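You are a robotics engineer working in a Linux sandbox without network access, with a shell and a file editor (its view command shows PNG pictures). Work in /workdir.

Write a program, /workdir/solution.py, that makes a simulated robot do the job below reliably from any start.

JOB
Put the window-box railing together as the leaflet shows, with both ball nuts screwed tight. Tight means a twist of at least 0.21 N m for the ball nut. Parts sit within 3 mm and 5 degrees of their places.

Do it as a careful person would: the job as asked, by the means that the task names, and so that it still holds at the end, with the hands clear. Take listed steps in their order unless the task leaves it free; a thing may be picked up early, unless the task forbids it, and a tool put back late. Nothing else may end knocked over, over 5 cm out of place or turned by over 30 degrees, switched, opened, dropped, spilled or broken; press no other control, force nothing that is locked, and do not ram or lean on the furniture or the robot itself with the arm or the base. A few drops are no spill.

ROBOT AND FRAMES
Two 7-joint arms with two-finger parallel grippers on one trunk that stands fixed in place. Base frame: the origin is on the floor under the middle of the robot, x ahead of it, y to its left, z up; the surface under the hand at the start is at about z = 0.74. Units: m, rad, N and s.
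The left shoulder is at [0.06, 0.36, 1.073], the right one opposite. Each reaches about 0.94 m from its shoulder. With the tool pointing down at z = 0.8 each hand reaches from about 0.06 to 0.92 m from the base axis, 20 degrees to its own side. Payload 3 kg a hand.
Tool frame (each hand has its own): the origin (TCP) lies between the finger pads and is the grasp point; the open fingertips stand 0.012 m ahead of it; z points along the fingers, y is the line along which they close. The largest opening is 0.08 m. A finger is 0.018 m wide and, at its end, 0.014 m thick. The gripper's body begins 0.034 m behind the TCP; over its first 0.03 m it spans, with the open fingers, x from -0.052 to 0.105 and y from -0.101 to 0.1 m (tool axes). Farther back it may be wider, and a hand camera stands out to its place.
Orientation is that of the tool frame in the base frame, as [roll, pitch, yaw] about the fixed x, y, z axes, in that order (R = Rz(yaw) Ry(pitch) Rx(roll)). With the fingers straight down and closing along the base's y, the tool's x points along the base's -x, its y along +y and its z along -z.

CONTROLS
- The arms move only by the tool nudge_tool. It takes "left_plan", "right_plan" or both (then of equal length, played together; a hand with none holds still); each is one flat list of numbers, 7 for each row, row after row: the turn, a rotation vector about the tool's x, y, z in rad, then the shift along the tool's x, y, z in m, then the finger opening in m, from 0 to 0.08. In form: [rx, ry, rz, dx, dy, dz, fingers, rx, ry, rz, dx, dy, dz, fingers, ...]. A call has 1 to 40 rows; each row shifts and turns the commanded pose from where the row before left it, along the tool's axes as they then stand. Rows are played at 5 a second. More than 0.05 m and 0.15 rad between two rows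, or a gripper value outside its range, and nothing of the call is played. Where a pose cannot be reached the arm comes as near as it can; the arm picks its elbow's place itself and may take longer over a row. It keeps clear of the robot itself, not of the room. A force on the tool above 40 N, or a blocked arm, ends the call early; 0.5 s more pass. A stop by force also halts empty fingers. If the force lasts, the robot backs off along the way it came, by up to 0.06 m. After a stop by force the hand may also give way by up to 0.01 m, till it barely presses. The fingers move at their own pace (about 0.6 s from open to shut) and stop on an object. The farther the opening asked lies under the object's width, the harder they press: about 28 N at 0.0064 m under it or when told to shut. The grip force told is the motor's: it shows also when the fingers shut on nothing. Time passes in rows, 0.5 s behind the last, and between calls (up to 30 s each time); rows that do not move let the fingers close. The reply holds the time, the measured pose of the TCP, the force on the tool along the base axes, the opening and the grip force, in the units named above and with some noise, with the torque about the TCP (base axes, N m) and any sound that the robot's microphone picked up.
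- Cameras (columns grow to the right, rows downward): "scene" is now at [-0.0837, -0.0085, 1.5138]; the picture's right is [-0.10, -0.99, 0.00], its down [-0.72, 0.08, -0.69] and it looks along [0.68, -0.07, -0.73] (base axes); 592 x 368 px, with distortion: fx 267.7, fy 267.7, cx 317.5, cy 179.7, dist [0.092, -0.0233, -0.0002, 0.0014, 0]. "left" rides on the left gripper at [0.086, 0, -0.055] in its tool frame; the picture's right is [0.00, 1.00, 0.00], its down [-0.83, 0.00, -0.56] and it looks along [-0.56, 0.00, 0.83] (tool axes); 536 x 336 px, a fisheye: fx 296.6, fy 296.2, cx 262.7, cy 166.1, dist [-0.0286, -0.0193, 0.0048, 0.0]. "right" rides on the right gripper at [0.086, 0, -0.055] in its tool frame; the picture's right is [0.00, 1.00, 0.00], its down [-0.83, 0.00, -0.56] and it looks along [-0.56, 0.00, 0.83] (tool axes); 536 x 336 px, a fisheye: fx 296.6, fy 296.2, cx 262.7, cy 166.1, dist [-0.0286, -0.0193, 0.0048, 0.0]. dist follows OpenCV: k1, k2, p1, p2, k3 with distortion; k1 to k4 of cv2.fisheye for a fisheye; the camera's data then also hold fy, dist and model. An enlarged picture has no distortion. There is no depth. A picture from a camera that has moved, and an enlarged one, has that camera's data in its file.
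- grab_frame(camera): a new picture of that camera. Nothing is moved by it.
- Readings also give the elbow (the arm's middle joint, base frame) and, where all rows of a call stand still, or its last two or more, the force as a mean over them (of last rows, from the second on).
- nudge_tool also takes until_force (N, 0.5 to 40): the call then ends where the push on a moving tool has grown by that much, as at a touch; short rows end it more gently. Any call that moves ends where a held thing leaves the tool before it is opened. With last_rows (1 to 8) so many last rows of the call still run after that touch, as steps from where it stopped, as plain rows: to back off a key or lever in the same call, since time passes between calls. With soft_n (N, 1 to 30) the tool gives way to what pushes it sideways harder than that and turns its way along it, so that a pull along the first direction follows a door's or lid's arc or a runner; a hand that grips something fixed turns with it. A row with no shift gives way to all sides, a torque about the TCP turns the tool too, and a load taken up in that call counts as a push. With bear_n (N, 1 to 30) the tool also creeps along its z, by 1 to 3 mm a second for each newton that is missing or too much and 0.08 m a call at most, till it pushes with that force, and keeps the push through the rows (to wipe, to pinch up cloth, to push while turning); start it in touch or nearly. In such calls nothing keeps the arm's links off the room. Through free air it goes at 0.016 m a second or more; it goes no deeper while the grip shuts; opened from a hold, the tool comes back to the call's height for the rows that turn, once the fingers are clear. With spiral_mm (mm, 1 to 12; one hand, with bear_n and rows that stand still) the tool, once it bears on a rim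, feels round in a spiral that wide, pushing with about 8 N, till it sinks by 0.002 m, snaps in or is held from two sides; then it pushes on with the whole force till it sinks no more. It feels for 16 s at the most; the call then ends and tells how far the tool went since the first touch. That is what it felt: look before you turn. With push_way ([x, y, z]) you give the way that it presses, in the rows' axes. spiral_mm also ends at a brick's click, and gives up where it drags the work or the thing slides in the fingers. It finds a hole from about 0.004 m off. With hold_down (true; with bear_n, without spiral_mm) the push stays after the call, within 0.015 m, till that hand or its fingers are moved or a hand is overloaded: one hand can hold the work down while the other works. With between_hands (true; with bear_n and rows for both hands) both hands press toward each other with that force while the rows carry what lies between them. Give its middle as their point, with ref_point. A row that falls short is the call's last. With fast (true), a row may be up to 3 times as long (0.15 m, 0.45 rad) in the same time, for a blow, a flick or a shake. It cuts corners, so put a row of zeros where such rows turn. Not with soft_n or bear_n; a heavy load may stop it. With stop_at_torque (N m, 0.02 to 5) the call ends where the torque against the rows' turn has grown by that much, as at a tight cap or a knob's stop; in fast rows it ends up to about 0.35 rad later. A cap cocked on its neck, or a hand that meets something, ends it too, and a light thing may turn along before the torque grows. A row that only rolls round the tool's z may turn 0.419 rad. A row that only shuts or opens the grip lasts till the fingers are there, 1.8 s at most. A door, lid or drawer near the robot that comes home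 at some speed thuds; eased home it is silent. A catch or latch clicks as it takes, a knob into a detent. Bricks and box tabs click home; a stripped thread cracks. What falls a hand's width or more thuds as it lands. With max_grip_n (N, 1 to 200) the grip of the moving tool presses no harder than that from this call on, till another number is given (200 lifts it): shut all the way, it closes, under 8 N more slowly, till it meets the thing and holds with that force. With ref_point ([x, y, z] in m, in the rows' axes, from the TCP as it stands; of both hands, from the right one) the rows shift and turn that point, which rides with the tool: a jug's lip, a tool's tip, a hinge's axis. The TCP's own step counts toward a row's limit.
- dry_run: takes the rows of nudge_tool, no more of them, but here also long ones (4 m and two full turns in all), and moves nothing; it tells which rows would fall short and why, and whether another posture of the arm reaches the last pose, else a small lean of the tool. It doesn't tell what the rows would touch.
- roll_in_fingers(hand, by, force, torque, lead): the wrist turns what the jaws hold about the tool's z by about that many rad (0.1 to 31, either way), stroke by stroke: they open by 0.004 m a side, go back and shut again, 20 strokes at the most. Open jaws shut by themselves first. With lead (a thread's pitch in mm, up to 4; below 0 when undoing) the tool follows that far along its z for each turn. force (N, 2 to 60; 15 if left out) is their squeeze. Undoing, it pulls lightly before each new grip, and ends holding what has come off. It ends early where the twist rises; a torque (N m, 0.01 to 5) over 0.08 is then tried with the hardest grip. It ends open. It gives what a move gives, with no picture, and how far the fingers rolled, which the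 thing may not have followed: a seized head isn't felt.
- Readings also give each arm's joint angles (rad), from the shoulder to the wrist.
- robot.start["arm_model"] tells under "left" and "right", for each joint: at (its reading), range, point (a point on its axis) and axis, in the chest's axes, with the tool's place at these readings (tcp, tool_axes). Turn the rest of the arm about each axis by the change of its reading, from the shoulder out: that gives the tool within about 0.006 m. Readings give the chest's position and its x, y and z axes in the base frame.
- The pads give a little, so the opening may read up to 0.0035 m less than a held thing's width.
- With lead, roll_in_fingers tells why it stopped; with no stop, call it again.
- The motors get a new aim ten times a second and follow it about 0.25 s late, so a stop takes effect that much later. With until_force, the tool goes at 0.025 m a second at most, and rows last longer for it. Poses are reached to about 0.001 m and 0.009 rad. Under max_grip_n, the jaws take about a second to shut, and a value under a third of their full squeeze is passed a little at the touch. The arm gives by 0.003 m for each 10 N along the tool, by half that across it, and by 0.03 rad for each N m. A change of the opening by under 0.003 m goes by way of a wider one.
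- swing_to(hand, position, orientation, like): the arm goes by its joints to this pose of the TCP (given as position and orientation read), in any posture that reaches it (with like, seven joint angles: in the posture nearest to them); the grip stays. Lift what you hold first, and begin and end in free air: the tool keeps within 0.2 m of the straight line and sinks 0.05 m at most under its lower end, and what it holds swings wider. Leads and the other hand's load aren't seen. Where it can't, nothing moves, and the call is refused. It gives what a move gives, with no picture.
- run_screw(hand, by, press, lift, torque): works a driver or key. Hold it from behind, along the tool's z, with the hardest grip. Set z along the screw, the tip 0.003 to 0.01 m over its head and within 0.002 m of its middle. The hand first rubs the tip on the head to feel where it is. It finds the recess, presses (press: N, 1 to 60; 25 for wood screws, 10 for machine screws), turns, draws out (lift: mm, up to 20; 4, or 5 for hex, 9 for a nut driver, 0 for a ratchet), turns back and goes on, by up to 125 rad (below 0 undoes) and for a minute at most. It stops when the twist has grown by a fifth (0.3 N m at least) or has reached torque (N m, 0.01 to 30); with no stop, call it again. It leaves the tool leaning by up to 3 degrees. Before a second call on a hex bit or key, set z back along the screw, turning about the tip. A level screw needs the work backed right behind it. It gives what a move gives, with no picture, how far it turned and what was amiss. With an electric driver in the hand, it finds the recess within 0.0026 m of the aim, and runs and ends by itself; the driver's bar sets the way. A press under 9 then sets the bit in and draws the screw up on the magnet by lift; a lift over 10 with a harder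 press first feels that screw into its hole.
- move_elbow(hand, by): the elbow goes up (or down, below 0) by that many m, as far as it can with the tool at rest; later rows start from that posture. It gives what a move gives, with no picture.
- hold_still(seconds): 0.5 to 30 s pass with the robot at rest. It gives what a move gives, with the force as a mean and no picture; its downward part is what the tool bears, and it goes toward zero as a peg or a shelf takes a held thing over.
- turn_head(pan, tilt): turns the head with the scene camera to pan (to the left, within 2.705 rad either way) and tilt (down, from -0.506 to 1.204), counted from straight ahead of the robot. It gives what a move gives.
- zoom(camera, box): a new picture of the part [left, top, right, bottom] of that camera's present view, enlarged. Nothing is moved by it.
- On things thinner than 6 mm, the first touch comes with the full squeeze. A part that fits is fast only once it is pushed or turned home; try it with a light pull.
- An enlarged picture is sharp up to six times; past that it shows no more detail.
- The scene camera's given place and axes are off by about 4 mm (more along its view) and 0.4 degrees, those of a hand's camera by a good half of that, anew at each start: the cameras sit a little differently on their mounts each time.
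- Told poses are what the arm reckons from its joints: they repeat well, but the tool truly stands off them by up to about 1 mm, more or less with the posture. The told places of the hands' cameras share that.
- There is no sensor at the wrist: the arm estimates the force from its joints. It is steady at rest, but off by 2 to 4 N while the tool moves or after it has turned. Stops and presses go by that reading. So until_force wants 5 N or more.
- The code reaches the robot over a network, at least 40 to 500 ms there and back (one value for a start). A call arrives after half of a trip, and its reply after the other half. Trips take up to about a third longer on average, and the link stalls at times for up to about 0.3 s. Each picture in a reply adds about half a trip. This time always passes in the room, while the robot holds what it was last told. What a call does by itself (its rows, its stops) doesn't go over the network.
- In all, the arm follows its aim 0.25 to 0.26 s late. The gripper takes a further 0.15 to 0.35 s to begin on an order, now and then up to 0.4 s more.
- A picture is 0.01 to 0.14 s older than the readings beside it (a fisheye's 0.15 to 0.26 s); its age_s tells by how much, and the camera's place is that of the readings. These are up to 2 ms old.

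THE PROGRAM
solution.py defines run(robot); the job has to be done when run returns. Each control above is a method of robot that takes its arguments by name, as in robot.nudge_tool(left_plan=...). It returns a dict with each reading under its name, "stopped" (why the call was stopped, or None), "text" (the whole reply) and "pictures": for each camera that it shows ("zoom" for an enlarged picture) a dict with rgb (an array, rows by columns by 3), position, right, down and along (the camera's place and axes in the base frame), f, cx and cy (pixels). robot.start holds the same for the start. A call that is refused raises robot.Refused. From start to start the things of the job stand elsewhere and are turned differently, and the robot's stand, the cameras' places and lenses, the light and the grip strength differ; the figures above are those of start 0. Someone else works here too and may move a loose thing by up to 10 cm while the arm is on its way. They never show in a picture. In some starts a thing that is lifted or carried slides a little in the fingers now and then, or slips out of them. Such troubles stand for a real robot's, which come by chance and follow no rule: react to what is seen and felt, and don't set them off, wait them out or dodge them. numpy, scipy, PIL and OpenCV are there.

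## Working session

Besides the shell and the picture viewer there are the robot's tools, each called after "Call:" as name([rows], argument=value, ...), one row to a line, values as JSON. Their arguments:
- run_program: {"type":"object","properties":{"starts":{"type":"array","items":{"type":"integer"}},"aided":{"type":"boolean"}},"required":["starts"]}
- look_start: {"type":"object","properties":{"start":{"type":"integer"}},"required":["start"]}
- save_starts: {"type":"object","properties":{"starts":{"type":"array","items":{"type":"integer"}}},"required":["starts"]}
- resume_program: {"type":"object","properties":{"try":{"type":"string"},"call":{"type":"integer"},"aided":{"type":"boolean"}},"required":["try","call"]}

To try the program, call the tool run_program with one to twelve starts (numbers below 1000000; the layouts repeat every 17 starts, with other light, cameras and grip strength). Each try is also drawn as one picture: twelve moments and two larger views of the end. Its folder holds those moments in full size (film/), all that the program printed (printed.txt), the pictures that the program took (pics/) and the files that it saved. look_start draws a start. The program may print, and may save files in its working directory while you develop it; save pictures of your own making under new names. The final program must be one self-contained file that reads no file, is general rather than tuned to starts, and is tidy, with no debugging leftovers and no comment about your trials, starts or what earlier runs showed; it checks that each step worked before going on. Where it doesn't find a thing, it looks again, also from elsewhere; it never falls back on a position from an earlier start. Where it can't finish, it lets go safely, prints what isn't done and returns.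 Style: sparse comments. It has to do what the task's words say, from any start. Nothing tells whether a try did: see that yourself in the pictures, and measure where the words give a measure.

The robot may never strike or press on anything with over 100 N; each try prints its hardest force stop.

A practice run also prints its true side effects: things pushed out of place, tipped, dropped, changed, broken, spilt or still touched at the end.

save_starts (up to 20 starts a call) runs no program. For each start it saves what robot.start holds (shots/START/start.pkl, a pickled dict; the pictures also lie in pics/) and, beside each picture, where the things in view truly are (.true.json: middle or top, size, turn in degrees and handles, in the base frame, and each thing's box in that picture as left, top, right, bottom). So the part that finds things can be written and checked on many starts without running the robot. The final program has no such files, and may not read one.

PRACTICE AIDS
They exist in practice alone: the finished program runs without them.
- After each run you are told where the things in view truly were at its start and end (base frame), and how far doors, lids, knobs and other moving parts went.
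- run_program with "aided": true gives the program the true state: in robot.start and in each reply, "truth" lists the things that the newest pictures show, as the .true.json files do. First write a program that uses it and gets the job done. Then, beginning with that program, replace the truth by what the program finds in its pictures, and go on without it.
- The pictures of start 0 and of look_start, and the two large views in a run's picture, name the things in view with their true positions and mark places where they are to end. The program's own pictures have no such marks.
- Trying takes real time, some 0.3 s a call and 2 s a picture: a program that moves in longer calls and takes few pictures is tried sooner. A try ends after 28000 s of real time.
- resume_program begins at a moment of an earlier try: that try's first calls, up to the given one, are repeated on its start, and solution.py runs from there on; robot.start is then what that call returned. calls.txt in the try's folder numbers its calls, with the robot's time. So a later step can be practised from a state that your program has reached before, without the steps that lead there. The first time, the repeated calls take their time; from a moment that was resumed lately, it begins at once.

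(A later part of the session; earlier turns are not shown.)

```bash
cd /workdir && cat src/c_view.py
```

```text
# ---------------------------------------------------------------- pictures

class View:
    """An undistorted picture. told is the camera's reported pose, mount the correction to it."""

    def __init__(self, pic, mount=None):
        axes = Rotation.from_matrix(np.array([pic['right'], pic['down'], pic['along']]).T).as_matrix()
        self.told = frame(pic['position'], axes)
        self.pose = self.told if mount is None else self.told @ mount
        self.f, self.centre = pic['f'], np.array([pic['cx'], pic['cy']]) - 0.5
        self.rgb, self.hand, self.blockers, self.fields = pic['rgb'], [], [], {}
        r, g, b = np.log(cv2.GaussianBlur(self.rgb.astype(np.float32), (0, 0), 0.7) + 12).transpose(2, 0, 1)
        self.features = np.dstack([(r + g + b) / 3, 1.5 * (r - b), 1.5 * (g - (r + b) / 2)])

    def project(self, P, pose=None):
        q = apply(inv(self.pose if pose is None else pose), P)
        return self.centre + self.f * q[..., :2] / np.maximum(q[..., 2:], 1e-3)

    def inside(self, uv, margin=3):
        return ((uv > margin) & (uv < np.array(self.rgb.shape[1::-1]) - 1 - margin)).all(-1)

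    def shows(self, thing):
        """The share of the thing that lies in the picture and behind nothing known."""
        P = apply(thing.pose, thing.shape.dots[::len(thing.shape.dots) // 60])
        seen = self.inside(self.project(P))
        for other, pose in self.blockers:
            seen &= ~other.hides(apply(inv(pose), self.pose[:3, 3]), apply(inv(pose), P))
        return seen.mean()

    def on_plane(self, uv, z):
        d = np.c_[(np.atleast_2d(uv) - self.centre) / self.f, np.ones(len(np.atleast_2d(uv)))] @ self.pose[:3, :3].T
        return self.pose[:3, 3] + d * (z - self.pose[2, 3]) / d[:, 2:]

    def lines(self, shape, T, step):
        """Points on the shape's visible lines, with their pixels and the lines' normals there."""
        eye = self.pose[:3, 3]
        edge, t, P = shape.outline(apply(inv(T), eye), step)
        uv = self.project(apply(T, P))
        keep = self.inside(uv)
        for other, pose in self.blockers:
            keep &= ~other.hides(apply(inv(pose), eye), apply(inv(pose) @ T, P))
        a, b = shape.corners[shape.ends[edge].T]
        way = (b - a) / norm(b - a, axis=1, keepdims=True)
        d = self.project(apply(T, P + 1e-4 * way)) - uv
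        length = norm(d, axis=1)
        keep &= length > 0.3 * np.median(length) if len(P) else keep
        self.picked = edge[keep], t[keep]
        return P[keep], uv[keep], (d[:, ::-1] * (1, -1) / (length[:, None] + 1e-9))[keep]

    def scale(self, P):
        """Pixels per metre at the points."""
        return self.f / max(np.mean(apply(inv(self.pose), P)[..., 2]), 0.02)

    def edges_near(self, uv, normal, reach):
        """Offset and strength of the best edge across each line point."""
        reach = int(np.ceil(reach)) + 2
        s = np.arange(-reach, reach + 1)
        profile = 0
        for t in (-3, -1.5, 0, 1.5, 3):
            at = (uv[:, None] + s[None, :, None] * normal[:, None] + t * (normal[:, ::-1] * (1, -1))[:, None])
            profile = profile + cv2.remap(self.features, at.astype(np.float32), None, cv2.INTER_LINEAR,
                                          borderMode=cv2.BORDER_REPLICATE) / 5
        slope = norm(profile[:, 2:] - profile[:, :-2], axis=2) / 2
        left, mid, right = slope[:, :-2], slope[:, 1:-1], slope[:, 2:]
        peak = (mid >= left) & (mid > right)
        k = np.argmax(peak * np.sqrt(mid) * np.exp(-0.5 * (s[2:-2] / reach) ** 2), axis=1)
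        rows = np.arange(len(k))
        left, mid, right, peak = left[rows, k], mid[rows, k], right[rows, k], peak[rows, k]
        return s[2:-2][k] + peak * (right - left) / (2 * np.maximum(2 * mid - left - right, 1e-6)), mid * peak

    def match(self, shape, T, offsets, grain):
        """How well the shape's lines lie on edges with its pose T moved by each offset; grain is their spacing."""
        P, _, normal = self.lines(shape, T, max(1.5 * grain, shape.size / 40))
        if len(P) < 8:
            return np.zeros(len(offsets))
        k = min(1.0, 0.8 ** round(np.log(1.3 / (grain * self.scale(apply(T, P)))) / np.log(0.8)))
        if k not in self.fields:
            small = cv2.resize(self.features, None, fx=k, fy=k, interpolation=cv2.INTER_AREA)
            gx, gy = (cv2.Sobel(cv2.GaussianBlur(small, (0, 0), 0.6), -1, i, 1 - i, scale=1 / 8) for i in (1, 0))
            xx, yy, xy = (gx * gx).sum(2), (gy * gy).sum(2), (gx * gy).sum(2)
            self.fields[k] = np.dstack([xx - yy, 2 * xy]) / np.sqrt((xx + yy) * (xx + yy + 0.08 ** 2) + 1e-12)[..., None]
        uv = self.project(apply(T, P) + offsets[:, None])
        seen = cv2.remap(self.fields[k], ((uv + 0.5) * k - 0.5).astype(np.float32), None, cv2.INTER_LINEAR)
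        twice = np.c_[normal[:, 0] ** 2 - normal[:, 1] ** 2, 2 * normal[:, 0] * normal[:, 1]]
        return (seen * twice).sum(2).mean(1)

    def silhouette(self, things, grow=0):
        mask = np.zeros(self.rgb.shape[:2], np.uint8)
        for shape, T in things:
            for solid in shape.solids:
                if apply(inv(self.pose) @ T, solid)[:, 2].min() > 0.02:
                    cv2.fillConvexPoly(mask, cv2.convexHull(self.project(apply(T, solid)).round().astype(np.int32)), 1)
        return cv2.dilate(mask, np.ones((2 * grow + 1,) * 2, np.uint8)) > 0

    def colours(self, table_points):
        """How much each pixel looks like each material, judged against the table's colour."""
        uv = self.project(table_points)
        u, v = uv[self.inside(uv)].astype(int).T
        free = ~self.silhouette(self.hand)[v, u]
        table = np.median(self.features[v[free], u[free]] if free.sum() > 20 else self.features.reshape(-1, 3), axis=0)
        light, red, green = (self.features - table).transpose(2, 0, 1)

        def over(value, soft):
            return np.clip(0.5 + value / soft, 0, 1)

        return {'iron': over(-red - 0.22, 0.15) * over(-light - 0.3, 0.25),
                'brass': over(red - 0.4, 0.3) * over(green - 0.13, 0.1),
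                'wood': over(red - 0.22, 0.2) * over(0.13 - green, 0.1),
                'zinc': over(-red - 0.25, 0.15) * over(light + 0.7, 0.25),
                'table': over(0.3 - abs(light), 0.1) * over(0.2 - np.hypot(red, green), 0.08),
                'paper': over(light - 0.12, 0.15) * over(-red - 0.08, 0.1) * over(red + 0.42, 0.1)}


def search(views, shape, starts, span, grain, axes=(X, Y)):
    """The best match among the start poses, each moved over a grid."""
    steps = np.arange(-round(span / grain), round(span / grain) + 1) * grain
    offsets = np.array(list(itertools.product(steps, repeat=len(axes)))) @ np.array(axes)
    scores = np.array([np.mean([v.match(shape, T, offsets, grain) for v in views], axis=0) for T in starts])
    i, j = np.unravel_index(np.argmax(scores), scores.shape)
    return shifted(starts[i], offsets[j])


def fit(views, shape, pose_of, spread, reach=0.002):
    """Adjusts x, from zero, till the lines of the shape at pose_of(x, view) lie on the pictures' edges.

    Gives x and the share of the lines that the pictures bear out."""
    spread = np.array(spread, float)
    x, support = np.zeros(len(spread)), 0.0
    for reach in np.geomspace(reach, 0.0005, 4):
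        found = []
        for view in views:
            T = pose_of(x, view)
            P, uv, normal = view.lines(shape, T, min(shape.size / 50, 0.002))
            if len(P) >= 8:
                pixels = max(reach * view.scale(apply(T, P)), 2)
                offset, strength = view.edges_near(uv, normal, pixels)
                found.append((view, P, uv + offset[:, None] * normal, normal, pixels / 3, strength))
        if not found:
            return x, 0.0
        strength = np.concatenate([f[5] for f in found])

        def misses(x):
            return np.concatenate([((v.project(apply(pose_of(x, v), P)) - uv) * n).sum(1) / s
                                   for v, P, uv, n, s, _ in found])

        J = np.array([misses(x + d) - misses(x) for d in np.diag(spread * 1e-2)]).T / 1e-2
        for _ in range(5):
            r = misses(x)
            w = 0.5 * strength ** 2 / (strength ** 2 + 0.02 ** 2) / (1 + r ** 2) ** 2
            x -= spread * np.linalg.solve(J.T @ (w[:, None] * J) + np.eye(len(x)), J.T @ (w * r) + x / spread)
        support = np.mean((np.abs(misses(x)) < 1.5) & (strength > 0.012))
    return x, support


def refine(views, shape, T, spread, reach=0.002, axes=np.eye(4)):
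    """Fits the pose T; spread is how far it may be off along and round the axes, which are given in its frame."""
    def pose_of(x, _=None):
        return T @ axes @ frame(x[:3], x[3:]) @ inv(axes)

    x, support = fit(views, shape, pose_of, np.maximum(spread, 1e-7), reach)
    return pose_of(x), support


def calibrate(views, base):
    """The camera's place on its mount and the base's pose, from pictures of the base taken from many sides."""
    mount = np.eye(4)
    for reach in (0.008, 0.004, 0.002, 0.001):
        x, support = fit(views, SHAPES['base'],
                         lambda x, v: v.pose @ inv(v.pose @ frame(x[:3], x[3:6])) @ base @ frame((*x[6:8], 0), Z * x[8]),
                         [0.002] * 3 + [0.004] * 3 + [0.005, 0.005, 0.02], reach)
        mount, base = mount @ frame(x[:3], x[3:6]), base @ frame((*x[6:8], 0), Z * x[8])
        for view in views:
            view.pose = view.told @ mount
    return mount, base, support


# ---------------------------------------------------------------- finding things on the table

CELL, CORNER, CELLS = 0.002, np.array([0.2, -0.85]), (450, 850)
LOOKS = {'base': ('iron', (0.04, 0.1, 0.16)), 'rack': ('wood', (0.01, 0.035)), 'rail': ('iron', (0.012,)),
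         'post collar': ('iron', (0.005, 0.012)), 'picket collar': ('iron', (0.005, 0.012)), 'picket': ('zinc', ()),
         'finial': ('brass', (0.005, 0.02, 0.04)), 'ball nut': ('brass', (0.02,))}


def table_grid(centre, half):
    return np.array([(centre[0] + x, centre[1] + y, TABLE) for x in np.arange(-half[0], half[0], 0.02)
                     for y in np.arange(-half[1], half[1], 0.02)])


def layer(views, material, z):
    """The material's share in all pictures of each cell of the level plane at height z."""
    total, count = np.zeros(CELLS, np.float32), np.zeros(CELLS, np.float32)
    cells = np.array([[0, CELL, CORNER[0]], [CELL, 0, CORNER[1]], [0, 0, TABLE + z], [0, 0, 1]])
    for view in views:
        lens = np.array([[view.f, 0, view.centre[0]], [0, view.f, view.centre[1]], [0, 0, 1]])
        seen = np.dstack([view.materials[material] * view.free, view.free]).astype(np.float32)
        flat = cv2.warpPerspective(seen, lens @ inv(view.pose)[:3] @ cells, CELLS[::-1],
                                   flags=cv2.INTER_LINEAR | cv2.WARP_INVERSE_MAP)
        total, count = total + flat[..., 0], count + flat[..., 1]
    return total / np.maximum(count, 0.5)


def candidates(views, kind, rest, yaws, number, area):
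    """Poses where the kind's cross sections are filled with its material and their surroundings are not."""
    shape, (material, heights) = SHAPES[kind], LOOKS[kind]
    if rest[2, 2] < 0.9:
        heights = [Thing(kind, rest).middle[2]]
    layers = [layer(views, material, z) * area for z in heights]
    half = int(np.abs(apply(rest, shape.corners)[:, :2]).max() * 1.3 / CELL) + 8
    grid = np.mgrid[-half:half + 1, -half:half + 1].transpose(1, 2, 0) * CELL
    kernels = []
    for z in heights:
        inner = shape.holds(apply(inv(rest), np.dstack([grid, np.full(grid.shape[:2], z)])))
        far = cv2.distanceTransform((~inner).astype(np.uint8), cv2.DIST_L2, 3)
        ring = (far > 2) & (far < 7)
        kernels.append((inner / inner.sum() - 0.8 * ring / ring.sum()).astype(np.float32) / len(heights))
    turns = [cv2.getRotationMatrix2D((half, half), np.degrees(yaw), 1) for yaw in yaws]
    scores = [sum(cv2.filter2D(filled, -1, cv2.warpAffine(k, turn, k.shape)) for filled, k in zip(layers, kernels))
              for turn in turns]
    best, which, poses = np.max(scores, axis=0), np.argmax(scores, axis=0), []
    while len(poses) < number and best.max() > 0.2:
        i, j = np.unravel_index(np.argmax(best), CELLS)
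        poses.append(upright(*(CORNER + CELL * np.array([i, j])), yaws[which[i, j]]) @ rest)
        cv2.circle(best, (int(j), int(i)), 12, 0, -1)
    return poses


def prepare(views, table_points, known):
    for view in views:
        view.materials = view.colours(table_points)
        view.blockers = view.hand + [(thing.shape, thing.pose) for thing in known]
        view.free = ~(view.silhouette(view.hand, 8) | view.silhouette(view.blockers, 3))


def table_cells(bare, centre):
    """The cells within the table's edges: the stretch, ahead and across, that is mostly bare wood."""
    i, j = ((centre - CORNER) / CELL).astype(int)
    inside = np.zeros(CELLS, bool)
    rows = np.flatnonzero(bare[:i - 50, j - 250:j + 250].mean(1) < 0.25)
    front = rows[-1] + 1 if len(rows) else 0
    edges = np.flatnonzero(np.r_[True, bare[front + 5:front + 200, 1:-1].max(0) < 0.5, True]
                           | (bare[front + 5:front + 200].mean(0) < 0.6) & (abs(np.arange(CELLS[1]) - j) > 265))
    inside[front:, edges[edges < j].max():edges[edges > j].min()] = True
    return inside


def settle(views, thing, span, grain, turns):
    """The pose of a thing on the table, looked for within the span and among the turns, and its support."""
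    found = Thing(thing.kind, search(views, thing.shape, [thing.spun(a) for a in turns], span, grain))
    level = inv(found.pose) @ frame(found.middle)
    return refine(views, thing.shape, found.pose, (0.005, 0.005, 0, 0, 0, 0.1), 1.5 * grain, level)


def settle_picket(views, picket):
    """The same for a fallen picket, which may rest on something with either end."""
    level = upright(*picket.middle[:2], yaw_of(picket.pose))
    starts = [level @ frame(rot=Z * turn) @ resting('picket', np.pi / 2 + slope)
              for turn in np.arange(-0.06, 0.061, 0.02) for slope in (-0.5, -0.35, -0.22, -0.1, 0, 0.1, 0.22, 0.35, 0.5)]
    T = search(views, picket.shape, starts, 0.036, 0.003)
    T = search(views, picket.shape, [T], 0.04, 0.0015, [T[:3, 2]])
    return refine(views, picket.shape, T, (0.004, 0.004, 0.004, 0.04, 0.04, 0), 0.004, frame(Z * PICKET_LENGTH / 2))


def point_picket(views, ends, picket):
    """The pose of a fallen picket with its point at the end where the close pictures of both ends show it."""
    middle = frame(Z * PICKET_LENGTH / 2)
    fits = [refine(ends, picket.shape, picket.pose @ middle @ frame(rot=Y * turn) @ inv(middle),
                   (0.003, 0.002, 0.004, 0.02, 0.02, 0.05), 0.005, middle) for turn in (0, np.pi)]
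    T, _ = max(fits, key=lambda found: found[1])
    return refine(views + ends, picket.shape, T, (0.002, 0.002, 0.002, 0.02, 0.02, 0), 0.002, middle)


def likeness(views, thing):
    """How much of the thing's outline is filled with its material, and how little of the margin round it."""
    inner, outer = [], []
    for view in views:
        body = view.silhouette([(thing.shape, thing.pose)])
        gap = int(0.002 * view.scale(thing.middle)) + 2
        near, far = (view.silhouette([(thing.shape, thing.pose)], n * gap) for n in (1, 2))
        material = view.materials[LOOKS[thing.kind][0]]
        inner.append(material[body & view.free if (body & view.free).sum() > 0.2 * body.sum() else body])
        outer.append(material[far & ~near & view.free])
    inner, outer = np.concatenate(inner), np.concatenate(outer)
    return inner.sum() / max(len(inner), 1) - outer.sum() / max(len(outer), 1)


def identify(views, thing):
    """Tries each way that a small part may lie; gives the best score and the part lying so."""
    found = []
    for tilt in KIT[thing.kind].rests:
        other = Thing(thing.kind, upright(*thing.middle[:2]) @ resting(thing.kind, tilt))
        other.pose, support = settle(views, other, 0.012, 0.0015, np.arange(0, 6.28 if 0 < tilt < np.pi else 1.57, 0.13))
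        found.append((support * min(1, likeness(views, other) / 0.4), other))
    return max(found, key=lambda f: f[0])


def turns_to_try(thing):
    if thing.shape.size > 0.1:
        return np.arange(-0.06, 0.061, 0.02)
    return [0] if thing.kind == 'ball nut' and not thing.fallen else np.arange(-0.8, 0.79, 0.16)


def find(views, kind, number, area=True, tilt=0.0):
    """Things of the kind that the pictures may show at this tilt, each with a score up to 1."""
    large = SHAPES[kind].size > 0.1
    yaws = np.arange(-1.57, 1.57, 0.06) if large else np.arange(0, 6.28 if 0 < tilt < np.pi else 1.57, 0.2)
    found = []
    for T in candidates(views, kind, resting(kind, tilt), yaws, number, area):
        thing = Thing(kind, T)
        showing = [v for v in views if v.shows(thing) > (0.25 if large else 0.6)]
        if showing:
            if kind == 'picket':
                thing.pose, support = settle_picket(showing, thing)
            else:
                thing.pose, support = settle(showing, thing, *((0.021, 0.003) if large else (0.005, 0.001)), turns_to_try(thing))
            found.append((support * min(1, likeness(showing, thing) / 0.55), thing))
    return sorted(found, key=lambda f: -f[0])


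def find_leaflet(view):
    paper = cv2.morphologyEx((view.materials['paper'] > 0.5).astype(np.uint8), cv2.MORPH_CLOSE, np.ones((7, 7)))
    best = None, 0
    for contour in cv2.findContours(cv2.morphologyEx(paper, cv2.MORPH_OPEN, np.ones((9, 9))), 0, 2)[0]:
        ends = view.on_plane(cv2.approxPolyDP(cv2.convexHull(contour), 4, True)[:, 0], TABLE)
        for a, b in zip(ends, np.roll(ends, 1, axis=0)):
            if 0.2 < norm(a - b) < 0.5 and abs(a[0] - b[0]) < abs(a[1] - b[1]) and 0.4 < a[0] < 1.2:
                T = upright(*((a + b) / 2)[:2], wrap(np.arctan2(a[0] - b[0], b[1] - a[1]), np.pi))
                T = search([view], SHAPES['leaflet'], [T], 0.1, 0.008)
                found = settle([view], Thing('leaflet', T), 0.016, 0.004, (-0.06, -0.03, 0, 0.03, 0.06))
                best = max(best, found, key=lambda f: f[1])
    return best
```

```bash
cd /workdir && cat src/d_arm.py
```

```text
# ---------------------------------------------------------------- arms

OPEN = 0.08
ZOOM_LIMIT = 0.13


class Trouble(Exception):
    """A step did not go as planned; a part may have gone astray near some place."""

    def __init__(self, words, part=None, near=None):
        super().__init__(words)
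        self.part, self.near = part, part.middle if near is None and part else near


def hand_pose(p, yaw=0.0, lean=0.0):
    """Fingers down, the camera on the robot's side at yaw 0; lean swings the fingers away from the camera."""
    return frame(p, Z * yaw) @ frame(rot=-Y * lean) @ frame(rot=Y * np.pi)


def finger_shape(width):
    solids = []
    for side in (1, -1):
        def slab(z, inner, outer, half):
            return [(x, side * (width / 2 + y), z) for x in (-half, half) for y in (inner, outer)]
        solids += [slab(0.012, 0, 0.014, 0.009) + slab(-0.007, 0, 0.016, 0.0095),
                   slab(-0.007, 0.009, 0.016, 0.0095) + slab(-0.036, 0.018, 0.027, 0.0105)]
    return Shape(solids)


class Arm:
    def __init__(self, robot, name):
        self.robot, self.name = robot, name
        start = robot.start
        model = start['arm_model'][name]
        chest = frame(start['chest position'], np.array(start['chest axes']).T)
        self.zero, self.limits = np.array(model['at']), np.array(model['range'])
        self.points = apply(chest, model['point'])
        self.axes = np.array(model['axis']) @ chest[:3, :3].T
        self.axes /= norm(self.axes, axis=1, keepdims=True)
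        self.tool = chest @ frame(model['tcp'], Rotation.from_matrix(np.array(model['tool_axes']).T).as_matrix())
        self.side = np.sign(self.points[0, 1])
        self.opening, self.rested, self.parked = OPEN, True, False
        self.held = self.grip = self.origin = None
        self.note(start)
        self.lens = start['pictures'][name]
        self.camera = inv(self.pose) @ View(self.lens).told
        self.mount = np.eye(4)

    def note(self, reply):
        n = self.name
        self.pose = frame(reply[n + '_position'], Rotation.from_euler('xyz', reply[n + '_orientation']).as_matrix())
        self.joints, self.width = np.array(reply[n + '_joint angles']), reply[n + '_width']
        self.force = np.array(reply[n + '_wrist_force'])
        return reply

    def forward(self, q):
        """The tool's pose and each joint's point and axis."""
        T, points, axes = np.eye(4), [], []
        for point, axis, angle in zip(self.points, self.axes, q - self.zero):
            points.append(T[:3, :3] @ point + T[:3, 3])
            axes.append(T[:3, :3] @ axis)
            R = cv2.Rodrigues(axis * angle)[0]
            T = T @ frame(point - R @ point, R)
        return T @ self.tool, np.array(points), np.array(axes)

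    def solve(self, T, near=None):
        """Joint angles for the tool pose T with the elbow up, or swung out as in near; None if there are none."""
        out = T[:3, 3] - 0.2 * T[:3, 2] - self.points[0]
        if norm(out) > 0.81:
            return None
        q = np.array([np.arctan2(out[1], out[0]) * self.axes[0, 2], 0.2, 0, 1.8, 0, 1.2, 0]) if near is None else near * 1.0
        if near is None:
            now, _, axes = self.forward(q)
            q[6] = wrap(yaw_of(T) - yaw_of(now)) * np.sign(axes[6, 2])
        free = [0, 1, 3, 4, 5, 6]
        for _ in range(25):
            now, points, axes = self.forward(q)
            miss = np.r_[T[:3, 3] - now[:3, 3], 0.3 * cv2.Rodrigues(T[:3, :3] @ now[:3, :3].T)[0].ravel()]
            if norm(miss) < 2e-4:
                q[6] = wrap(q[6] - self.limits[6].mean()) + self.limits[6].mean()
                fits = (q > self.limits[:, 0] + 0.08) & (q < self.limits[:, 1] - 0.08)
                return q if fits.all() and q[3] > 0.68 else None
            J = np.c_[np.cross(axes, now[:3, 3] - points), 0.3 * axes].T[:, free]
            change = np.linalg.solve(J.T @ J + 1e-4 * np.eye(6), J.T @ miss)
            q[free] += change * min(1, 0.5 / np.abs(change).max())
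            q[3] = max(q[3], 0.55)
        return None

    def links(self, q):
        """The tool's pose, and capsules (end, end, radius) round the forearm and wrist."""
        T, points, axes = self.forward(q)
        wrist, elbow, across, down = points[5], points[3], -self.side * axes[5], T[:3, 2]
        along = axes[4] * np.sign(axes[4] @ (wrist - elbow))
        knuckle = T[:3, 3] - 0.207 * down
        return T, [(wrist - 0.384 * along, wrist - 0.2 * along, 0.062), (elbow - 0.06 * across, elbow + 0.06 * across, 0.065),
                   (wrist - 0.2 * along + 0.05 * across, wrist + 0.085 * across, 0.05),
                   (wrist - 0.01 * across, wrist + 0.085 * across, 0.055), (wrist, knuckle, 0.052),
                   (knuckle - 0.04 * down, knuckle + 0.07 * down, 0.05)]

    def call(self, control, **arguments):
        self.rested = control == 'hold_still'
        reply = self.note(getattr(self.robot, control)(**arguments))
        if self.held and self.width < KIT[self.held.kind].width - 0.007:
            part, self.held = self.held, None
            raise Trouble(f'a {part.kind} slipped out of the fingers', part, self.pose[:3, 3])
        return reply

    def swing(self, q):
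        """Goes by the joints to the posture q; where that is refused, in stages, or else row by row."""
        for stages in (1, 3):
            try:
                for like in np.linspace(self.joints, q, stages + 1)[1:]:
                    T = self.forward(like)[0]
                    self.call('swing_to', hand=self.name, position=T[:3, 3].tolist(), like=like.tolist(),
                              orientation=Rotation.from_matrix(T[:3, :3]).as_euler('xyz').tolist())
                return
            except self.robot.Refused:
                pass
        for like in np.linspace(self.joints, q, int(np.abs(q - self.joints).max() / 0.5) + 2)[1:]:
            self.go(self.forward(like)[0])

    def play(self, rows, **options):
        reply = None
        for i in range(0, len(rows), 40):
            reply = self.call('nudge_tool', **{self.name + '_plan': np.ravel(rows[i:i + 40]).tolist()}, **options)
            if reply['stopped']:
                break
        return reply

    def follow(self, path, **options):
        """Goes through the poses, a row for each; gives the reason if it was stopped."""
        steps = [inv(a) @ b for a, b in zip([self.pose] + path, path)]
        return self.play([[*rotvec(s), *s[:3, 3], self.opening] for s in steps], **options)['stopped']

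    def move(self, T, step=0.03, **options):
        whole = inv(self.pose) @ T
        n = max(1, int(np.ceil(max(norm(whole[:3, 3]) / step, norm(rotvec(whole)) / 0.13))))
        return self.follow([between(self.pose, T, i / n) for i in range(1, n + 1)], **options)

    def go(self, T, step=0.045):
        """A move through free air."""
        if self.move(T, step):
            raise Trouble('the arm was stopped on its way')

    def home_in(self, T, point=(0, 0, 0), within=0.0005):
        """Goes to T and corrects till the point, given in the tool's frame, is truly at its place."""
        for _ in range(5):
            stopped = self.move(T)
            if stopped or (norm((apply(self.pose, point) - apply(T, point))[:2]) < within
                           and norm(rotvec(inv(self.pose) @ T)) < 0.012):
                return stopped

    def set_fingers(self, opening, **options):
        self.opening = opening
        self.play([[0, 0, 0, 0, 0, 0, opening]] * 2, **options)

    def eye_pose(self, point, distance, yaw=0.0, lean=0.0):
        """The tool pose from which the camera looks at point."""
        T = hand_pose((0, 0, 0), yaw, lean)
        return shifted(T, np.array(point) - apply(T @ self.camera, Z * distance))

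    def look(self, points, margin=0.01):
        """An enlarged picture of the points and their surroundings."""
        if not self.rested:
            self.call('hold_still', seconds=0.5)
        q = apply(inv(self.pose @ self.camera), np.atleast_2d(points))
        pad = margin / norm(q, axis=1).min()
        radius = np.hypot(q[:, 0], q[:, 1]) + 1e-9
        angle = np.minimum(np.arctan2(radius, q[:, 2]), 1.2)
        bent = angle * np.polyval([*self.lens['dist'][::-1], 1], angle ** 2)
        uv = q[:, :2] * (bent / radius)[:, None]
        middle, half = (uv.min(0) + uv.max(0)) / 2, np.maximum(np.ptp(uv, axis=0) / 2 + pad, ZOOM_LIMIT)
        size = np.array(self.lens['rgb'].shape[1::-1])
        low, high = ((middle + s * half) * self.lens['f'] + (self.lens['cx'], self.lens['cy']) for s in (-1, 1))
        low = np.clip(low, 0, size - 40)
        high = np.clip(high, low + 40, size)
        pic = self.robot.zoom(camera=self.name, box=[int(v) for v in (*low, *high)])['pictures']['zoom']
        view = View(pic, self.mount)
        view.tool = view.told @ inv(self.camera)
        view.hand = view.blockers = [(finger_shape(self.width), view.tool)]
        return view
```

```bash
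cd /workdir && cat src/e_plan.py
```

```text
# ---------------------------------------------------------------- planning

PALM = np.array([[(-0.021, -0.102, -0.1), (0.021, 0.102, -0.034)], [(-0.032, -0.09, -0.1), (0.032, 0.09, -0.07)],
                 [(-0.053, -0.018, -0.09), (-0.02, 0.018, -0.046)], [(0.02, -0.015, -0.095), (0.094, 0.015, -0.049)],
                 [(0.02, -0.015, -0.085), (0.106, 0.015, -0.06)], [(-0.048, 0, -0.15), (0.03, 0.092, -0.1)],
                 [(-0.01, -0.102, -0.125), (0.01, 0, -0.1)]])
PALM_CORNERS = np.array([corner for box in PALM for corner in itertools.product(*box.T)])
TIPS = np.array([(-0.009, 0, 0.012), (0.009, 0, 0.012)])
LEANS = [0, 0.15, -0.15, 0.3, -0.3, 0.42, -0.42, 0.55, -0.55, -0.7, -0.85]
SLANT, PADS, MOST_DROP = -1.2, 0.007, 0.06

# source and goal are the part's poses as the grasp sees them; grasp is the tool's pose in that frame.
Move = namedtuple('Move', 'cost arm grasp goal part source opening', defaults=(None, None, None))


def hand_boxes(opening, load=None):
    """Boxes round the hand, its fingers and what it holds, in the tool's frame."""
    w = opening / 2
    finger = np.array([[(-0.009, w, -0.007), (0.009, w + 0.0145, 0.012)],
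                       [(-0.01, w + 0.005, -0.02), (0.01, w + 0.021, -0.007)],
                       [(-0.0105, w + 0.005, -0.036), (0.0105, w + 0.027, -0.02)]])
    boxes = [PALM, finger, np.sort(finger * (1, -1, 1), axis=1)]
    if load is not None:
        for piece in np.array_split(load[np.argsort(load[:, np.argmax(np.ptp(load, axis=0))])], 4):
            boxes.append([[piece.min(0), piece.max(0)]])
    return np.concatenate(boxes)


def box_gap(P, boxes):
    return norm(np.maximum(0, np.maximum(boxes[:, 0] - P[:, None], P[:, None] - boxes[:, 1])), axis=2).min(initial=1)


def cloud(things):
    return np.vstack([np.zeros((0, 3))] + [apply(thing.pose, thing.shape.dots) for thing in things])


def gap(arm, q, boxes, dots):
    """The arm's least distance from the dots and the table at the joint angles q, exact up to 0.04 m."""
    T, capsules = arm.links(q)
    P = apply(inv(T), dots)
    P = P[((P > boxes.min((0, 1)) - 0.04) & (P < boxes.max((0, 1)) + 0.04)).all(1)]
    least = min(box_gap(P, boxes), apply(T, PALM_CORNERS)[:, 2].min() - TABLE - 0.002)
    for a, b, radius in capsules:
        P = dots[dots[:, 2] > min(a[2], b[2]) - radius - 0.05] - a
        along = np.clip(P @ (b - a) / ((b - a) @ (b - a)), 0, 1)
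        least = min(least, norm(P - along[:, None] * (b - a), axis=1).min(initial=1) - radius - 0.01,
                    min(a[2], b[2]) - radius - TABLE)
    return least


def path_gap(arm, postures, boxes, dots, enough=0.0):
    """The least gap on the way through the postures, or the first one found under enough."""
    least = 1
    for a, b in zip(postures, postures[1:]):
        length = norm(arm.forward(a)[0][:3, 3] - arm.forward(b)[0][:3, 3]) + 0.15 * np.abs(a - b).max()
        for t in np.linspace(0, 1, int(length / 0.025) + 2):
            least = min(least, gap(arm, a + t * (b - a), boxes, dots))
            if least < enough:
                return least
    return least


def postures_for(arm, poses, near=None):
    """Joint angles for the poses, if one leads smoothly to the next."""
    postures = [near]
    for T in poses:
        q = arm.solve(T, postures[-1])
        if q is None or (postures[-1] is not None and np.abs(q - postures[-1]).max() > 2):
            return None
        postures.append(q)
    return postures[1:]


def path_cost(arm, poses, boxes, dots):
    """What speaks against taking the hand through the poses; infinite where it can't be done."""
    postures = postures_for(arm, poses)
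    least = path_gap(arm, postures, boxes, dots, 0.0028) if postures else 0
    if least < 0.0028:
        return np.inf
    q, across = postures[0], -arm.side * poses[0][1, 3]
    return (40 * max(0, 0.014 - least) + 0.03 * (q[6] - arm.limits[6].mean()) ** 2 + 1.5 * max(0, 0.95 - q[3])
            + max(0, across - 0.1))


def grasp_for(kind, lean, side=1, rests=(upright(0, 0),)):
    """A grasp that closes along the part's x, the fingertips clear of the table in each of the part's rests."""
    T = hand_pose(Z * KIT[kind].hold, side * np.pi / 2, lean) @ frame(-Z * 0.004)
    for rest in rests:
        T = shifted(T, rest[2, :3] * max(0, TABLE + 0.002 - apply(rest @ T, TIPS)[:, 2].min()))
    return T


def variants(kind, T):
    return [T @ frame(rot=Z * 2 * np.pi * k / KIT[kind].turns) for k in range(KIT[kind].turns)]


def overlook(T):
    """The tool pose T drawn back along the fingers till the hand is above the work."""
    return T @ frame(Z * max((1.0 - T[2, 3]) * T[2, 2] ** 2, 0.09) / T[2, 2])


def slanted(grasp, share=1.0):
    """The grasp turned about the pads towards a slant at which the hand can pass down beside a post."""
    turn = share * (SLANT - np.arctan2(grasp[1, 2], -grasp[2, 2]))
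    return frame(Z * PADS, X * turn) @ frame(-Z * PADS) @ grasp


def lift_for(part):
    return 0.015 if part.kind != 'picket' else PICKET_LENGTH + 0.02 if part.fallen else 0.05


def by_cost(moves):
    return sorted((move for move in moves if move.cost < np.inf), key=lambda move: move.cost)


def fittings(arm, kind, entry, grasp, dots):
    """Ways to put a part on, given its pose at the entry. A view across the railing is the best."""
    kit, moves = KIT[kind], []
    for T in variants(kind, entry):
        deep = shifted(T, -Z * kit.depth)
        poses = [deep @ grasp, shifted(T, Z * 0.025) @ grasp]
        if 'collar' in kind:
            if T[0, 1] > 0.5:
                continue
            low = shifted(T, Z * (kit.seat + MOST_DROP - kit.entry))
            poses = [low @ slanted(grasp)] + [deep @ slanted(grasp, share) for share in (1, 0.5)] + poses
        cost = path_cost(arm, poses, hand_boxes(kit.width + 0.01), dots)
        moves.append(Move(cost + 0.15 * abs(T[1, 1]), arm, grasp, T))
    return by_cost(moves)


def ways_to_fit(arms, kind, entry, dots):
    """The easiest of them for each arm and lean. The rail and the nuts want an upright hand."""
    return [move._replace(cost=move.cost + 1.5 * abs(lean) + 0.1 * arm.parked)
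            for arm in arms for lean in (LEANS[:1] if kind in ('rail', 'ball nut') else LEANS[:-1])
            for move in fittings(arm, kind, entry, grasp_for(kind, lean), dots)[:1]]


def direct_moves(puts, part):
    return [move._replace(part=part, source=source, opening=KIT[part.kind].width)
            for move in puts for source in variants(part.kind, part.pose)]


def shifting_moves(arms, part):
    """Moves that keep a part upright, with the goal at the origin. The closing fingers may turn it or push it aside."""
    kit, moves = KIT[part.kind], []
    leans = LEANS[:1] if part.kind == 'rail' else LEANS
    skews = {2: (0,), 4: (0, 0.26, -0.26, 0.52, -0.52, 0.785), 8: (0, 0.39)}[kit.turns]
    for arm, lean, skew, aside in itertools.product(arms, leans, skews, (0, 0.017, -0.017)):
        width = kit.width * (np.cos(skew) + abs(np.sin(skew)) if kit.turns == 4 else 1) + 2 * abs(aside)
        cost, grasp = 1.5 * abs(lean) + abs(skew) + 40 * abs(aside) + 0.1 * arm.parked, grasp_for(part.kind, lean)
        moves += [Move(cost, arm, grasp, np.eye(4), part, source @ frame(rot=Z * skew) @ frame(X * aside), width)
                  for source in variants(part.kind, part.pose) if width <= OPEN - 0.01]
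    return moves


def turning_moves(arms, part, turn):
    """Moves that lessen a fallen part's tilt by the turn. The goal is at the origin."""
    rest, moves = resting(part.kind, part.tilt - turn), []
    sources = [T for T in variants(part.kind, part.pose) if abs(T[2, 0]) < 0.2 and T[2, 1] > -0.2]
    for arm, source, side, lean in itertools.product(arms, sources, (1, -1), LEANS):
        grasp = grasp_for(part.kind, lean - side * part.tilt, side, (source, shifted(rest, Z * TABLE)))
        drop = max(0, 0.006 - apply(rest @ grasp, PALM_CORNERS)[:, 2].min())
        if drop < 0.008:
            moves.append(Move(abs(lean) + 30 * drop + 0.1 * arm.parked, arm, grasp, shifted(rest, Z * drop), part, source,
                              KIT[part.kind].width))
    return moves


def righting_moves(arms, part):
    return turning_moves(arms, part, min(part.tilt - KIT[part.kind].rights, 1.5))


def hanging_moves(puts, picket):
    """Moves that take a fallen picket by its point, with an arm that can fit it."""
    return [Move(1.5 * abs(lean) + 0.1 * arm.parked, arm, grasp_for('picket', lean - side * picket.tilt, side, [picket.pose]),
                 None, picket, picket.pose, KIT['picket'].width)
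            for arm in {move.arm for move in puts} for side in (1, -1) for lean in LEANS[:5]]


def easiest(moves, dots, limit=np.inf, slack=0.0):
    """The moves whose picks can be made at a cost within the slack of the best, with the fingers' opening."""
    found = []
    for move in by_cost(moves):
        T = move.source @ move.grasp
        if move.cost < limit and postures_for(move.arm, [T, shifted(T, Z * lift_for(move.part))]):
            for spare, penalty in ((0.02, 0), (0.01, 0.1)):
                opening = min(move.opening + spare, OPEN)
                cost = path_cost(move.arm, [T, overlook(T)], hand_boxes(opening), dots)
                if move.cost + cost + penalty < limit:
                    found.append(move._replace(cost=move.cost + cost + penalty, opening=opening))
                    limit = min(limit, found[-1].cost + slack)
                    if cost < 0.3:
                        break
    return [move for move in by_cost(found) if move.cost <= limit]


def set_down_cost(move, goal, dots):
    T = goal @ move.grasp
    return path_cost(move.arm, [shifted(T, Z * 0.04), T, T @ frame(-Z * 0.055)],
                     hand_boxes(KIT[move.part.kind].width + 0.012), dots)


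def way_up(arm, T, q, height, boxes, dots):
    """A pose with the hand at the height, straight away from T through free air, and its joint angles."""
    if height <= T[2, 3]:
        return T, q
    inward = (arm.points[0] - T[:3, 3]) * (1, 1, 0)
    inward /= norm(inward)
    enough = min(0.004, gap(arm, q, boxes, dots) - 0.001)
    for way in (Z, T[:3, 2] / T[2, 2], Z + 0.3 * inward, Z + 0.6 * inward, Z + inward):
        poses = [shifted(T, way * t * (height - T[2, 3])) for t in (0.5, 1)]
        postures = postures_for(arm, poses, q)
        if postures and path_gap(arm, [q] + postures, boxes, dots, enough) >= enough:
            return poses[1], postures[1]
    return None
```

```bash
cd /workdir && sed -n 1,300p src/f_job.py
```

```text
# ---------------------------------------------------------------- the job

SURVEY = {'right': [(-0.1, -0.22), (-0.1, -0.46), (0.11, -0.46), (0.13, -0.2), (0.15, -0.03)],
          'left': [(-0.1, 0.05), (-0.1, 0.42), (0.11, 0.36), (0.15, 0.08)]}
TWIST = 0.35
PATIENCE = 20


class Job:
    def __init__(self, robot):
        self.robot = robot
        self.arms = [Arm(robot, 'right'), Arm(robot, 'left')]
        self.base = self.rack = self.leaflet = self.table = self.bare = None
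        self.loose, self.fitted, self.grasps, self.doubts = [], {}, [], []

    # ---- what is where

    def things(self, but=()):
        everything = [self.base, self.rack, self.leaflet, *self.loose, *self.fitted.values()]
        return [thing for thing in everything if thing is not None and thing not in but]

    def obstacles(self, part=None):
        return cloud(self.things([part]))

    def place(self, kind, y, level='seat'):
        return self.base.pose @ frame((0, y, getattr(KIT[kind], level)))

    def missing(self):
        have = [thing.kind for thing in self.things()]
        return {kind: len(KIT[kind].places) - have.count(kind) for kind in KIT if len(KIT[kind].places) > have.count(kind)}

    def is_new(self, thing):
        core = thing.shape.bounds.mean(1) + 0.7 * (thing.shape.bounds - thing.shape.bounds.mean(1))
        return thing.kind in self.missing() and box_gap(apply(inv(thing.pose), self.obstacles()), core) > 0

    def prepare(self, views, but=()):
        prepare(views, table_grid(self.base.pose[:2, 3] if self.base else (0.62, 0), (0.21, 0.5)), self.things(but))
        return views

    def scene_views(self, pan, tilt):
        self.robot.turn_head(pan=pan, tilt=tilt)
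        self.robot.hold_still(seconds=0.5)
        lens = self.robot.start['pictures']['scene']
        boxes = [np.array([left, -0.4, left + 0.9, 0.4]) * lens['f'] + [lens['cx'], lens['cy']] * 2 for left in (-0.7, -0.2)]
        return self.prepare([View(self.robot.zoom(camera='scene', box=[int(v) for v in box])['pictures']['zoom'])
                             for box in boxes])

    def find_work(self):
        """Finds the base and the leaflet with the head's camera."""
        for pan, tilt in ((0, 0.72), (-0.2, 0.62), (0.2, 0.85), (0.45, 0.7), (-0.45, 0.75)):
            views = self.scene_views(pan, tilt)
            if self.base is None:
                self.base = next((base for score, base in find(views, 'base', 3) if score > 0.5), None)
            pose, support = max((find_leaflet(view) for view in views), key=lambda found: found[1])
            if self.leaflet is None and support > 0.35:
                self.leaflet = Thing('leaflet', pose)
            if self.base and self.leaflet:
                return
        if self.base is None:
            raise Trouble('the base is not in sight')

    def survey_view(self, arm, spot, distance=0.45):
        for lean in (-0.3, -0.15, 0, 0.15, 0.3):
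            T = arm.eye_pose((*spot[:2], TABLE), distance, 0, lean)
            T = shifted(T, Z * max(0, 1.07 - T[2, 3]))
            if arm.solve(T) is not None:
                arm.opening = OPEN
                self.travel(arm, T)
                return [arm.look((*spot[:2], TABLE), 0.2)]
        return []

    def get_bearings(self, arm):
        """Looks over the arm's side of the table, and at the base from all round to calibrate the hand's camera."""
        views = sum((self.survey_view(arm, apply(self.base.pose, (*spot, 0))) for spot in SURVEY[arm.name]), [])
        base, _ = settle([v for v in views if v.shows(self.base) > 0.3], self.base, 0.021, 0.003, (-0.02, 0, 0.02))
        y, close = arm.side * POSTS[1], []
        post = [(0, y, STUD_TOP), (0, y, 0.02), (0, 0.65 * y, TUBE_TOP)]
        for yaw, lean in ((0, 0.35), (1.2, 0), (0, 0), (-1.2, 0), (-2.4, 0)):
            T = hand_pose(apply(base, (0, y, 0.3)), yaw * arm.side, lean)
            if arm.solve(T) is not None:
                self.travel(arm, T)
                close.append(arm.look(apply(base, post), 0.015))
        arm.mount, base, support = calibrate(close + views, base)
        if support < 0.5:
            raise Trouble('the base cannot be measured')
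        self.base.pose = base
        return views

    def find_pickets(self, views):
        """Finds the rack and the pickets that stand in it."""
        if 'picket' in self.missing() and not any(part.kind == 'picket' for part in self.loose):
            found = find(self.prepare(views, [self.rack]), 'rack', 2, self.table)
            self.rack = next((rack for score, rack in found if score > 0.3), self.rack)
        for x in SLOTS if self.rack and 'picket' in self.missing() else ():
            picket = Thing('picket', self.rack.pose @ frame((x, 0, SLOT_FLOOR)))
            if all(norm(picket.middle - other.middle) > 0.02 for other in self.loose):
                showing = [v for v in self.prepare(views) if v.shows(picket) > 0.4]
                if showing:
                    pose = search(showing, picket.shape, [picket.pose], 0.009, 0.0015)
                    picket.pose, support = refine(showing, picket.shape, pose, (0.002, 0.002, 0, 0.01, 0.01, 0))
                    if support > 0.5 and likeness(showing, picket) > 0.2 and 'picket' in self.missing():
                        self.loose.append(picket)

    def survey(self):
        for arm in self.arms:
            self.park(arm)
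        self.find_work()
        views = sum((self.get_bearings(arm) for arm in self.arms), [])
        self.table = table_cells(layer(self.prepare(views), 'table', 0), self.base.pose[:2, 3])
        self.find_pickets(views)
        for kinds in (['rail'], ['post collar', 'ball nut', 'picket collar', 'finial']):
            self.prepare(views)
            found = sum((find(views, kind, len(KIT[kind].places) + 3, self.table) for kind in kinds), [])
            for score, thing in sorted(found, key=lambda f: -f[0]):
                if score > 0.45 and self.is_new(thing):
                    self.loose.append(thing)
        self.bare = layer(self.prepare(views), 'table', 0) * self.table
        self.look_round(self.rack.middle if self.rack and 'picket' in self.missing() else self.base.middle)

    def find_base_again(self):
        """Measures the base anew, in case it has been moved with all that is on it."""
        arm, railing = min(self.arms, key=lambda arm: arm.parked), [self.base, *self.fitted.values()]
        views = sum((self.survey_view(arm, apply(self.base.pose, (-0.03, y, 0)), 0.5) for y in (-0.1, 0.1)), [])
        pose, support = settle(self.prepare(views, [self.base]), self.base, 0.012, 0.003, (-0.02, 0, 0.02))
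        if support < 0.5:
            support, base = max([(0, None), *find(self.prepare(views, railing), 'base', 2, self.table)], key=lambda f: f[0])
            pose = base.pose if support > 0.4 else self.base.pose
        change = pose @ frame(rot=Z * np.pi * (abs(yaw_of(inv(self.base.pose) @ pose)) > 2)) @ inv(self.base.pose)
        for thing in railing:
            thing.pose = change @ thing.pose

    def inspect(self, arm, thing, views):
        """Close pictures settle which way a thing lies that the wide ones showed; gives a score and the thing."""
        if thing.kind != 'picket':
            return identify(self.prepare([arm.look(thing.corners, 0.025)]), thing)
        ends = self.prepare([arm.look(apply(thing.pose, Z * z), 0.02) for z in (0, PICKET_LENGTH)])
        thing.pose, support = point_picket(views, ends, thing)
        return support, thing

    def find_strays(self, arm, views):
        """Adds the missing parts that the last picture shows, whichever way up they lie."""
        self.find_pickets(views)
        self.prepare(views)
        found = [f for kind, count in self.missing().items() for tilt in KIT[kind].rests
                 for f in find(views, kind, count + 2, self.table, tilt)]
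        tried = []
        for score, thing in sorted(found, key=lambda f: -f[0]):
            again = any(other.kind == thing.kind and norm(other.middle - thing.middle) < 0.02 for other in tried)
            if score > 0.35 and not again and self.is_new(thing) and views[-1].shows(thing) > 0.6:
                tried.append(thing)
                if thing.kind != 'rail':
                    score, thing = self.inspect(arm, thing, views)
                if score > 0.5 and self.is_new(thing):
                    self.loose.append(thing)

    def look_round(self, near):
        """Looks for missing parts, first where they were seen last, then all over the table."""
        nearest = min(self.arms, key=lambda arm: norm(arm.points[0] - near) + 0.15 * arm.parked)
        spots = [(arm, apply(self.base.pose, (*spot, 0))) for arm in self.arms for spot in SURVEY[arm.name]]
        spots += [(arm, spot + (0.05, -0.07 * arm.side, 0)) for arm, spot in spots]
        spots.sort(key=lambda s: norm(s[1] - near) + 0.3 * (s[0] is not nearest))
        views = []
        for arm, spot in [(nearest, near + (0, side, 0)) for side in (0, 0.1, -0.1)] + spots:
            for view in self.survey_view(arm, spot, 0.38) if self.missing() else ():
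                views = views[-2:] + [view]
                self.find_strays(arm, views)

    # ---- getting about

    def park(self, arm):
        if not arm.parked:
            self.fly(arm, hand_pose((0.3, arm.side * 0.62, 1.15), arm.side * 0.6))
            arm.parked = True

    def travel(self, arm, T):
        for other in self.arms:
            if other is not arm:
                self.park(other)
        arm.parked = False
        self.fly(arm, T)

    def fly(self, arm, T):
        """Rises as far as needed, swings over and comes down to T."""
        q = arm.solve(T)
        if q is None:
            raise Trouble('a place is out of reach')
        dots = self.obstacles(arm.held)
        boxes = hand_boxes(max(arm.width, arm.opening), None if arm.held is None else apply(arm.grip, arm.held.shape.dots))
        for room, height in itertools.product((0.025, 0.008), (0, 1.0, 1.04, 1.08, 1.13, 1.18, 1.23, 1.28)):
            start = way_up(arm, arm.pose, arm.joints, height, boxes, dots)
            end = way_up(arm, T, q, height, boxes, dots)
            if start and end and path_gap(arm, [start[1], end[1]], boxes, dots, room) >= room:
                if start[0] is not arm.pose:
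                    arm.go(start[0])
                arm.swing(end[1])
                if end[0] is not T:
                    arm.go(T)
                return
        raise Trouble('there is no free way for the arm')

    # ---- picking

    def aim(self, move):
        """Looks at the part from over it; gives its pose as the grasp sees it."""
        arm, part = move.arm, move.part
        view, = self.prepare([arm.look(part.corners, 0.02)], [part])
        before = part.pose
        if part.kind == 'picket':
            spread = (0.002, 0, 0.002, 0, 0.02, 0) if part.fallen else (0.001, 0.001, 0, 0.01, 0.01, 0.02)
            part.pose, support = refine([view], part.shape, before, spread, 0.004)
        else:
            part.pose, support = settle([view], part, 0.006, 0.001, turns_to_try(part))
        if support < (0.45 if likeness([view], part) > 0.15 else 0.75):
            raise Trouble(f'a {part.kind} is not where it was', part)
        return part.pose @ inv(before) @ move.source

    def take(self, move):
        arm, part = move.arm, move.part
        self.grasps.append(move.source @ move.grasp)
        self.travel(arm, overlook(move.source @ move.grasp))
        arm.opening = move.opening
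        source = self.aim(move)
        T = source @ move.grasp
        arm.home_in(T @ frame(-Z * 0.05), within=0.003)
        for _ in range(3):
            before = norm(arm.pose[:3, 3] - T[:3, 3])
            arm.move(T, step=0.02, until_force=8)
            short = norm(arm.pose[:3, 3] - T[:3, 3])
            if short < 0.001 or short > before - 0.002:
                break
        if short < 0.004:
            arm.set_fingers(0, max_grip_n=5 if part.kind == 'picket' and part.fallen else 200)
        if short >= 0.004 or not KIT[part.kind].width - 0.004 < arm.width < move.opening - 0.006:
            arm.set_fingers(move.opening, max_grip_n=200)
            arm.move(overlook(T))
            raise Trouble(f'the grasp missed a {part.kind}', part)
        arm.held, arm.origin = part, source
        arm.grip = inv(frame(apply(inv(source), arm.pose[:3, 3]) * (0, 1, 1), move.grasp[:3, :3]))
        arm.go(shifted(arm.pose, Z * lift_for(part)), step=0.015)

    def measure(self, arm, view, swing=0.16):
        """Finds how the part sits in the fingers, where it may have slid or turned."""
        part, T = arm.held, view.tool @ arm.grip
        self.prepare([view], [part])
        pads, step = frame(Z * KIT[part.kind].hold), min(0.08, 0.004 / part.shape.size)
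        starts = [T @ pads @ frame(rot=X * a) @ inv(pads) for a in np.arange(-swing, swing + 1e-3, step)]
        slid = search([view], part.shape, starts, 0.009, 0.0015, T[:3, 1:3].T)
        fits = [refine([view], part.shape, U, (0.0006, 0.001, 0.001, 0.02, 0.004, 0.004), 0.003, pads) for U in (T, slid)]
        part.pose, support = fits[int(fits[1][1] > fits[0][1] + 0.08)]
        if support < 0.3:
            raise Trouble(f'a {part.kind} cannot be made out in the fingers', part, arm.origin[:3, 3])
        arm.grip = inv(view.tool) @ part.pose

    def hang(self, move, y):
        """Grips a picket firmly that has swung upright in the fingers; gives the move that takes it on from there."""
        arm = move.arm
        arm.set_fingers(0, max_grip_n=200)
        pads = apply(arm.pose @ arm.grip, Z * KIT['picket'].hold)
        arm.grip = inv(arm.pose) @ upright(*pads[:2], yaw_of(move.source), pads[2] - KIT['picket'].hold)
        self.measure(arm, arm.look(apply(arm.pose @ arm.grip, bar(0.06, 0, PICKET_LENGTH))), 0.7)
        grasp, dots = inv(arm.grip), self.obstacles(move.part)
        slots = [T for x in SLOTS for T in variants('picket', self.rack.pose @ frame((x, 0, SLOT_FLOOR)))]
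        arm.origin = min(slots, key=lambda T: set_down_cost(move._replace(grasp=grasp), T, dots))
        moves = fittings(arm, 'picket', self.place('picket', y, 'entry'), grasp, dots)
        if not moves:
            raise Trouble('a picket hangs too crooked', move.part, arm.origin[:3, 3])
        return moves[0]._replace(part=move.part)

    # ---- fitting

    def sight(self, arm, y):
        """Measures the part in the hand and, in the same picture, its place; gives the place's pose at the entry."""
        part = arm.held
        entry = self.place(part.kind, y, 'entry')
        target = self.fitted['picket', y] if part.kind in ('picket collar', 'finial') else self.base
        view = arm.look(np.vstack([apply(arm.pose @ arm.grip, part.shape.corners),
                                   apply(entry, bar(0.02, -0.045 * (part.kind != 'picket'), 0))]), 0.004)
        self.measure(arm, view)
        self.prepare([view], [target])
        if target is self.base:
            point = np.array([0, y, KIT[part.kind].entry])
            pose, support = refine([view], target.shape, target.pose, (0.002, 0.002, 0, 0, 0, 0.002), 0.003, frame(point))
        else:
            point = Z * PICKET_LENGTH
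            pose, support = refine([view], target.shape, target.pose, (0.0005, 0.0005, 0, 0.012, 0.012, 0.02), 0.003)
        if support < 0.4:
            raise Trouble(f'the place for a {part.kind} cannot be made out')
        return frame(apply(pose, point), entry[:3, :3])

    def insert(self, move, y):
        """Puts the part on as deep as the hand can from above; gives its pose at the entry."""
        arm, kind, kit = move.arm, move.part.kind, KIT[move.part.kind]
        turn = frame(rot=(inv(self.base.pose) @ move.goal)[:3, :3])
        aside = -0.055 * X * (kind == 'rail')
        beyond = 0.003 * (kit.entry - kit.depth < kit.seat + 0.001)
        for attempt in range(4):
            above = shifted(self.place(kind, y, 'entry'), Z * 0.025 + aside) @ turn @ inv(arm.grip)
            arm.go(above) if attempt else self.travel(arm, above)
```

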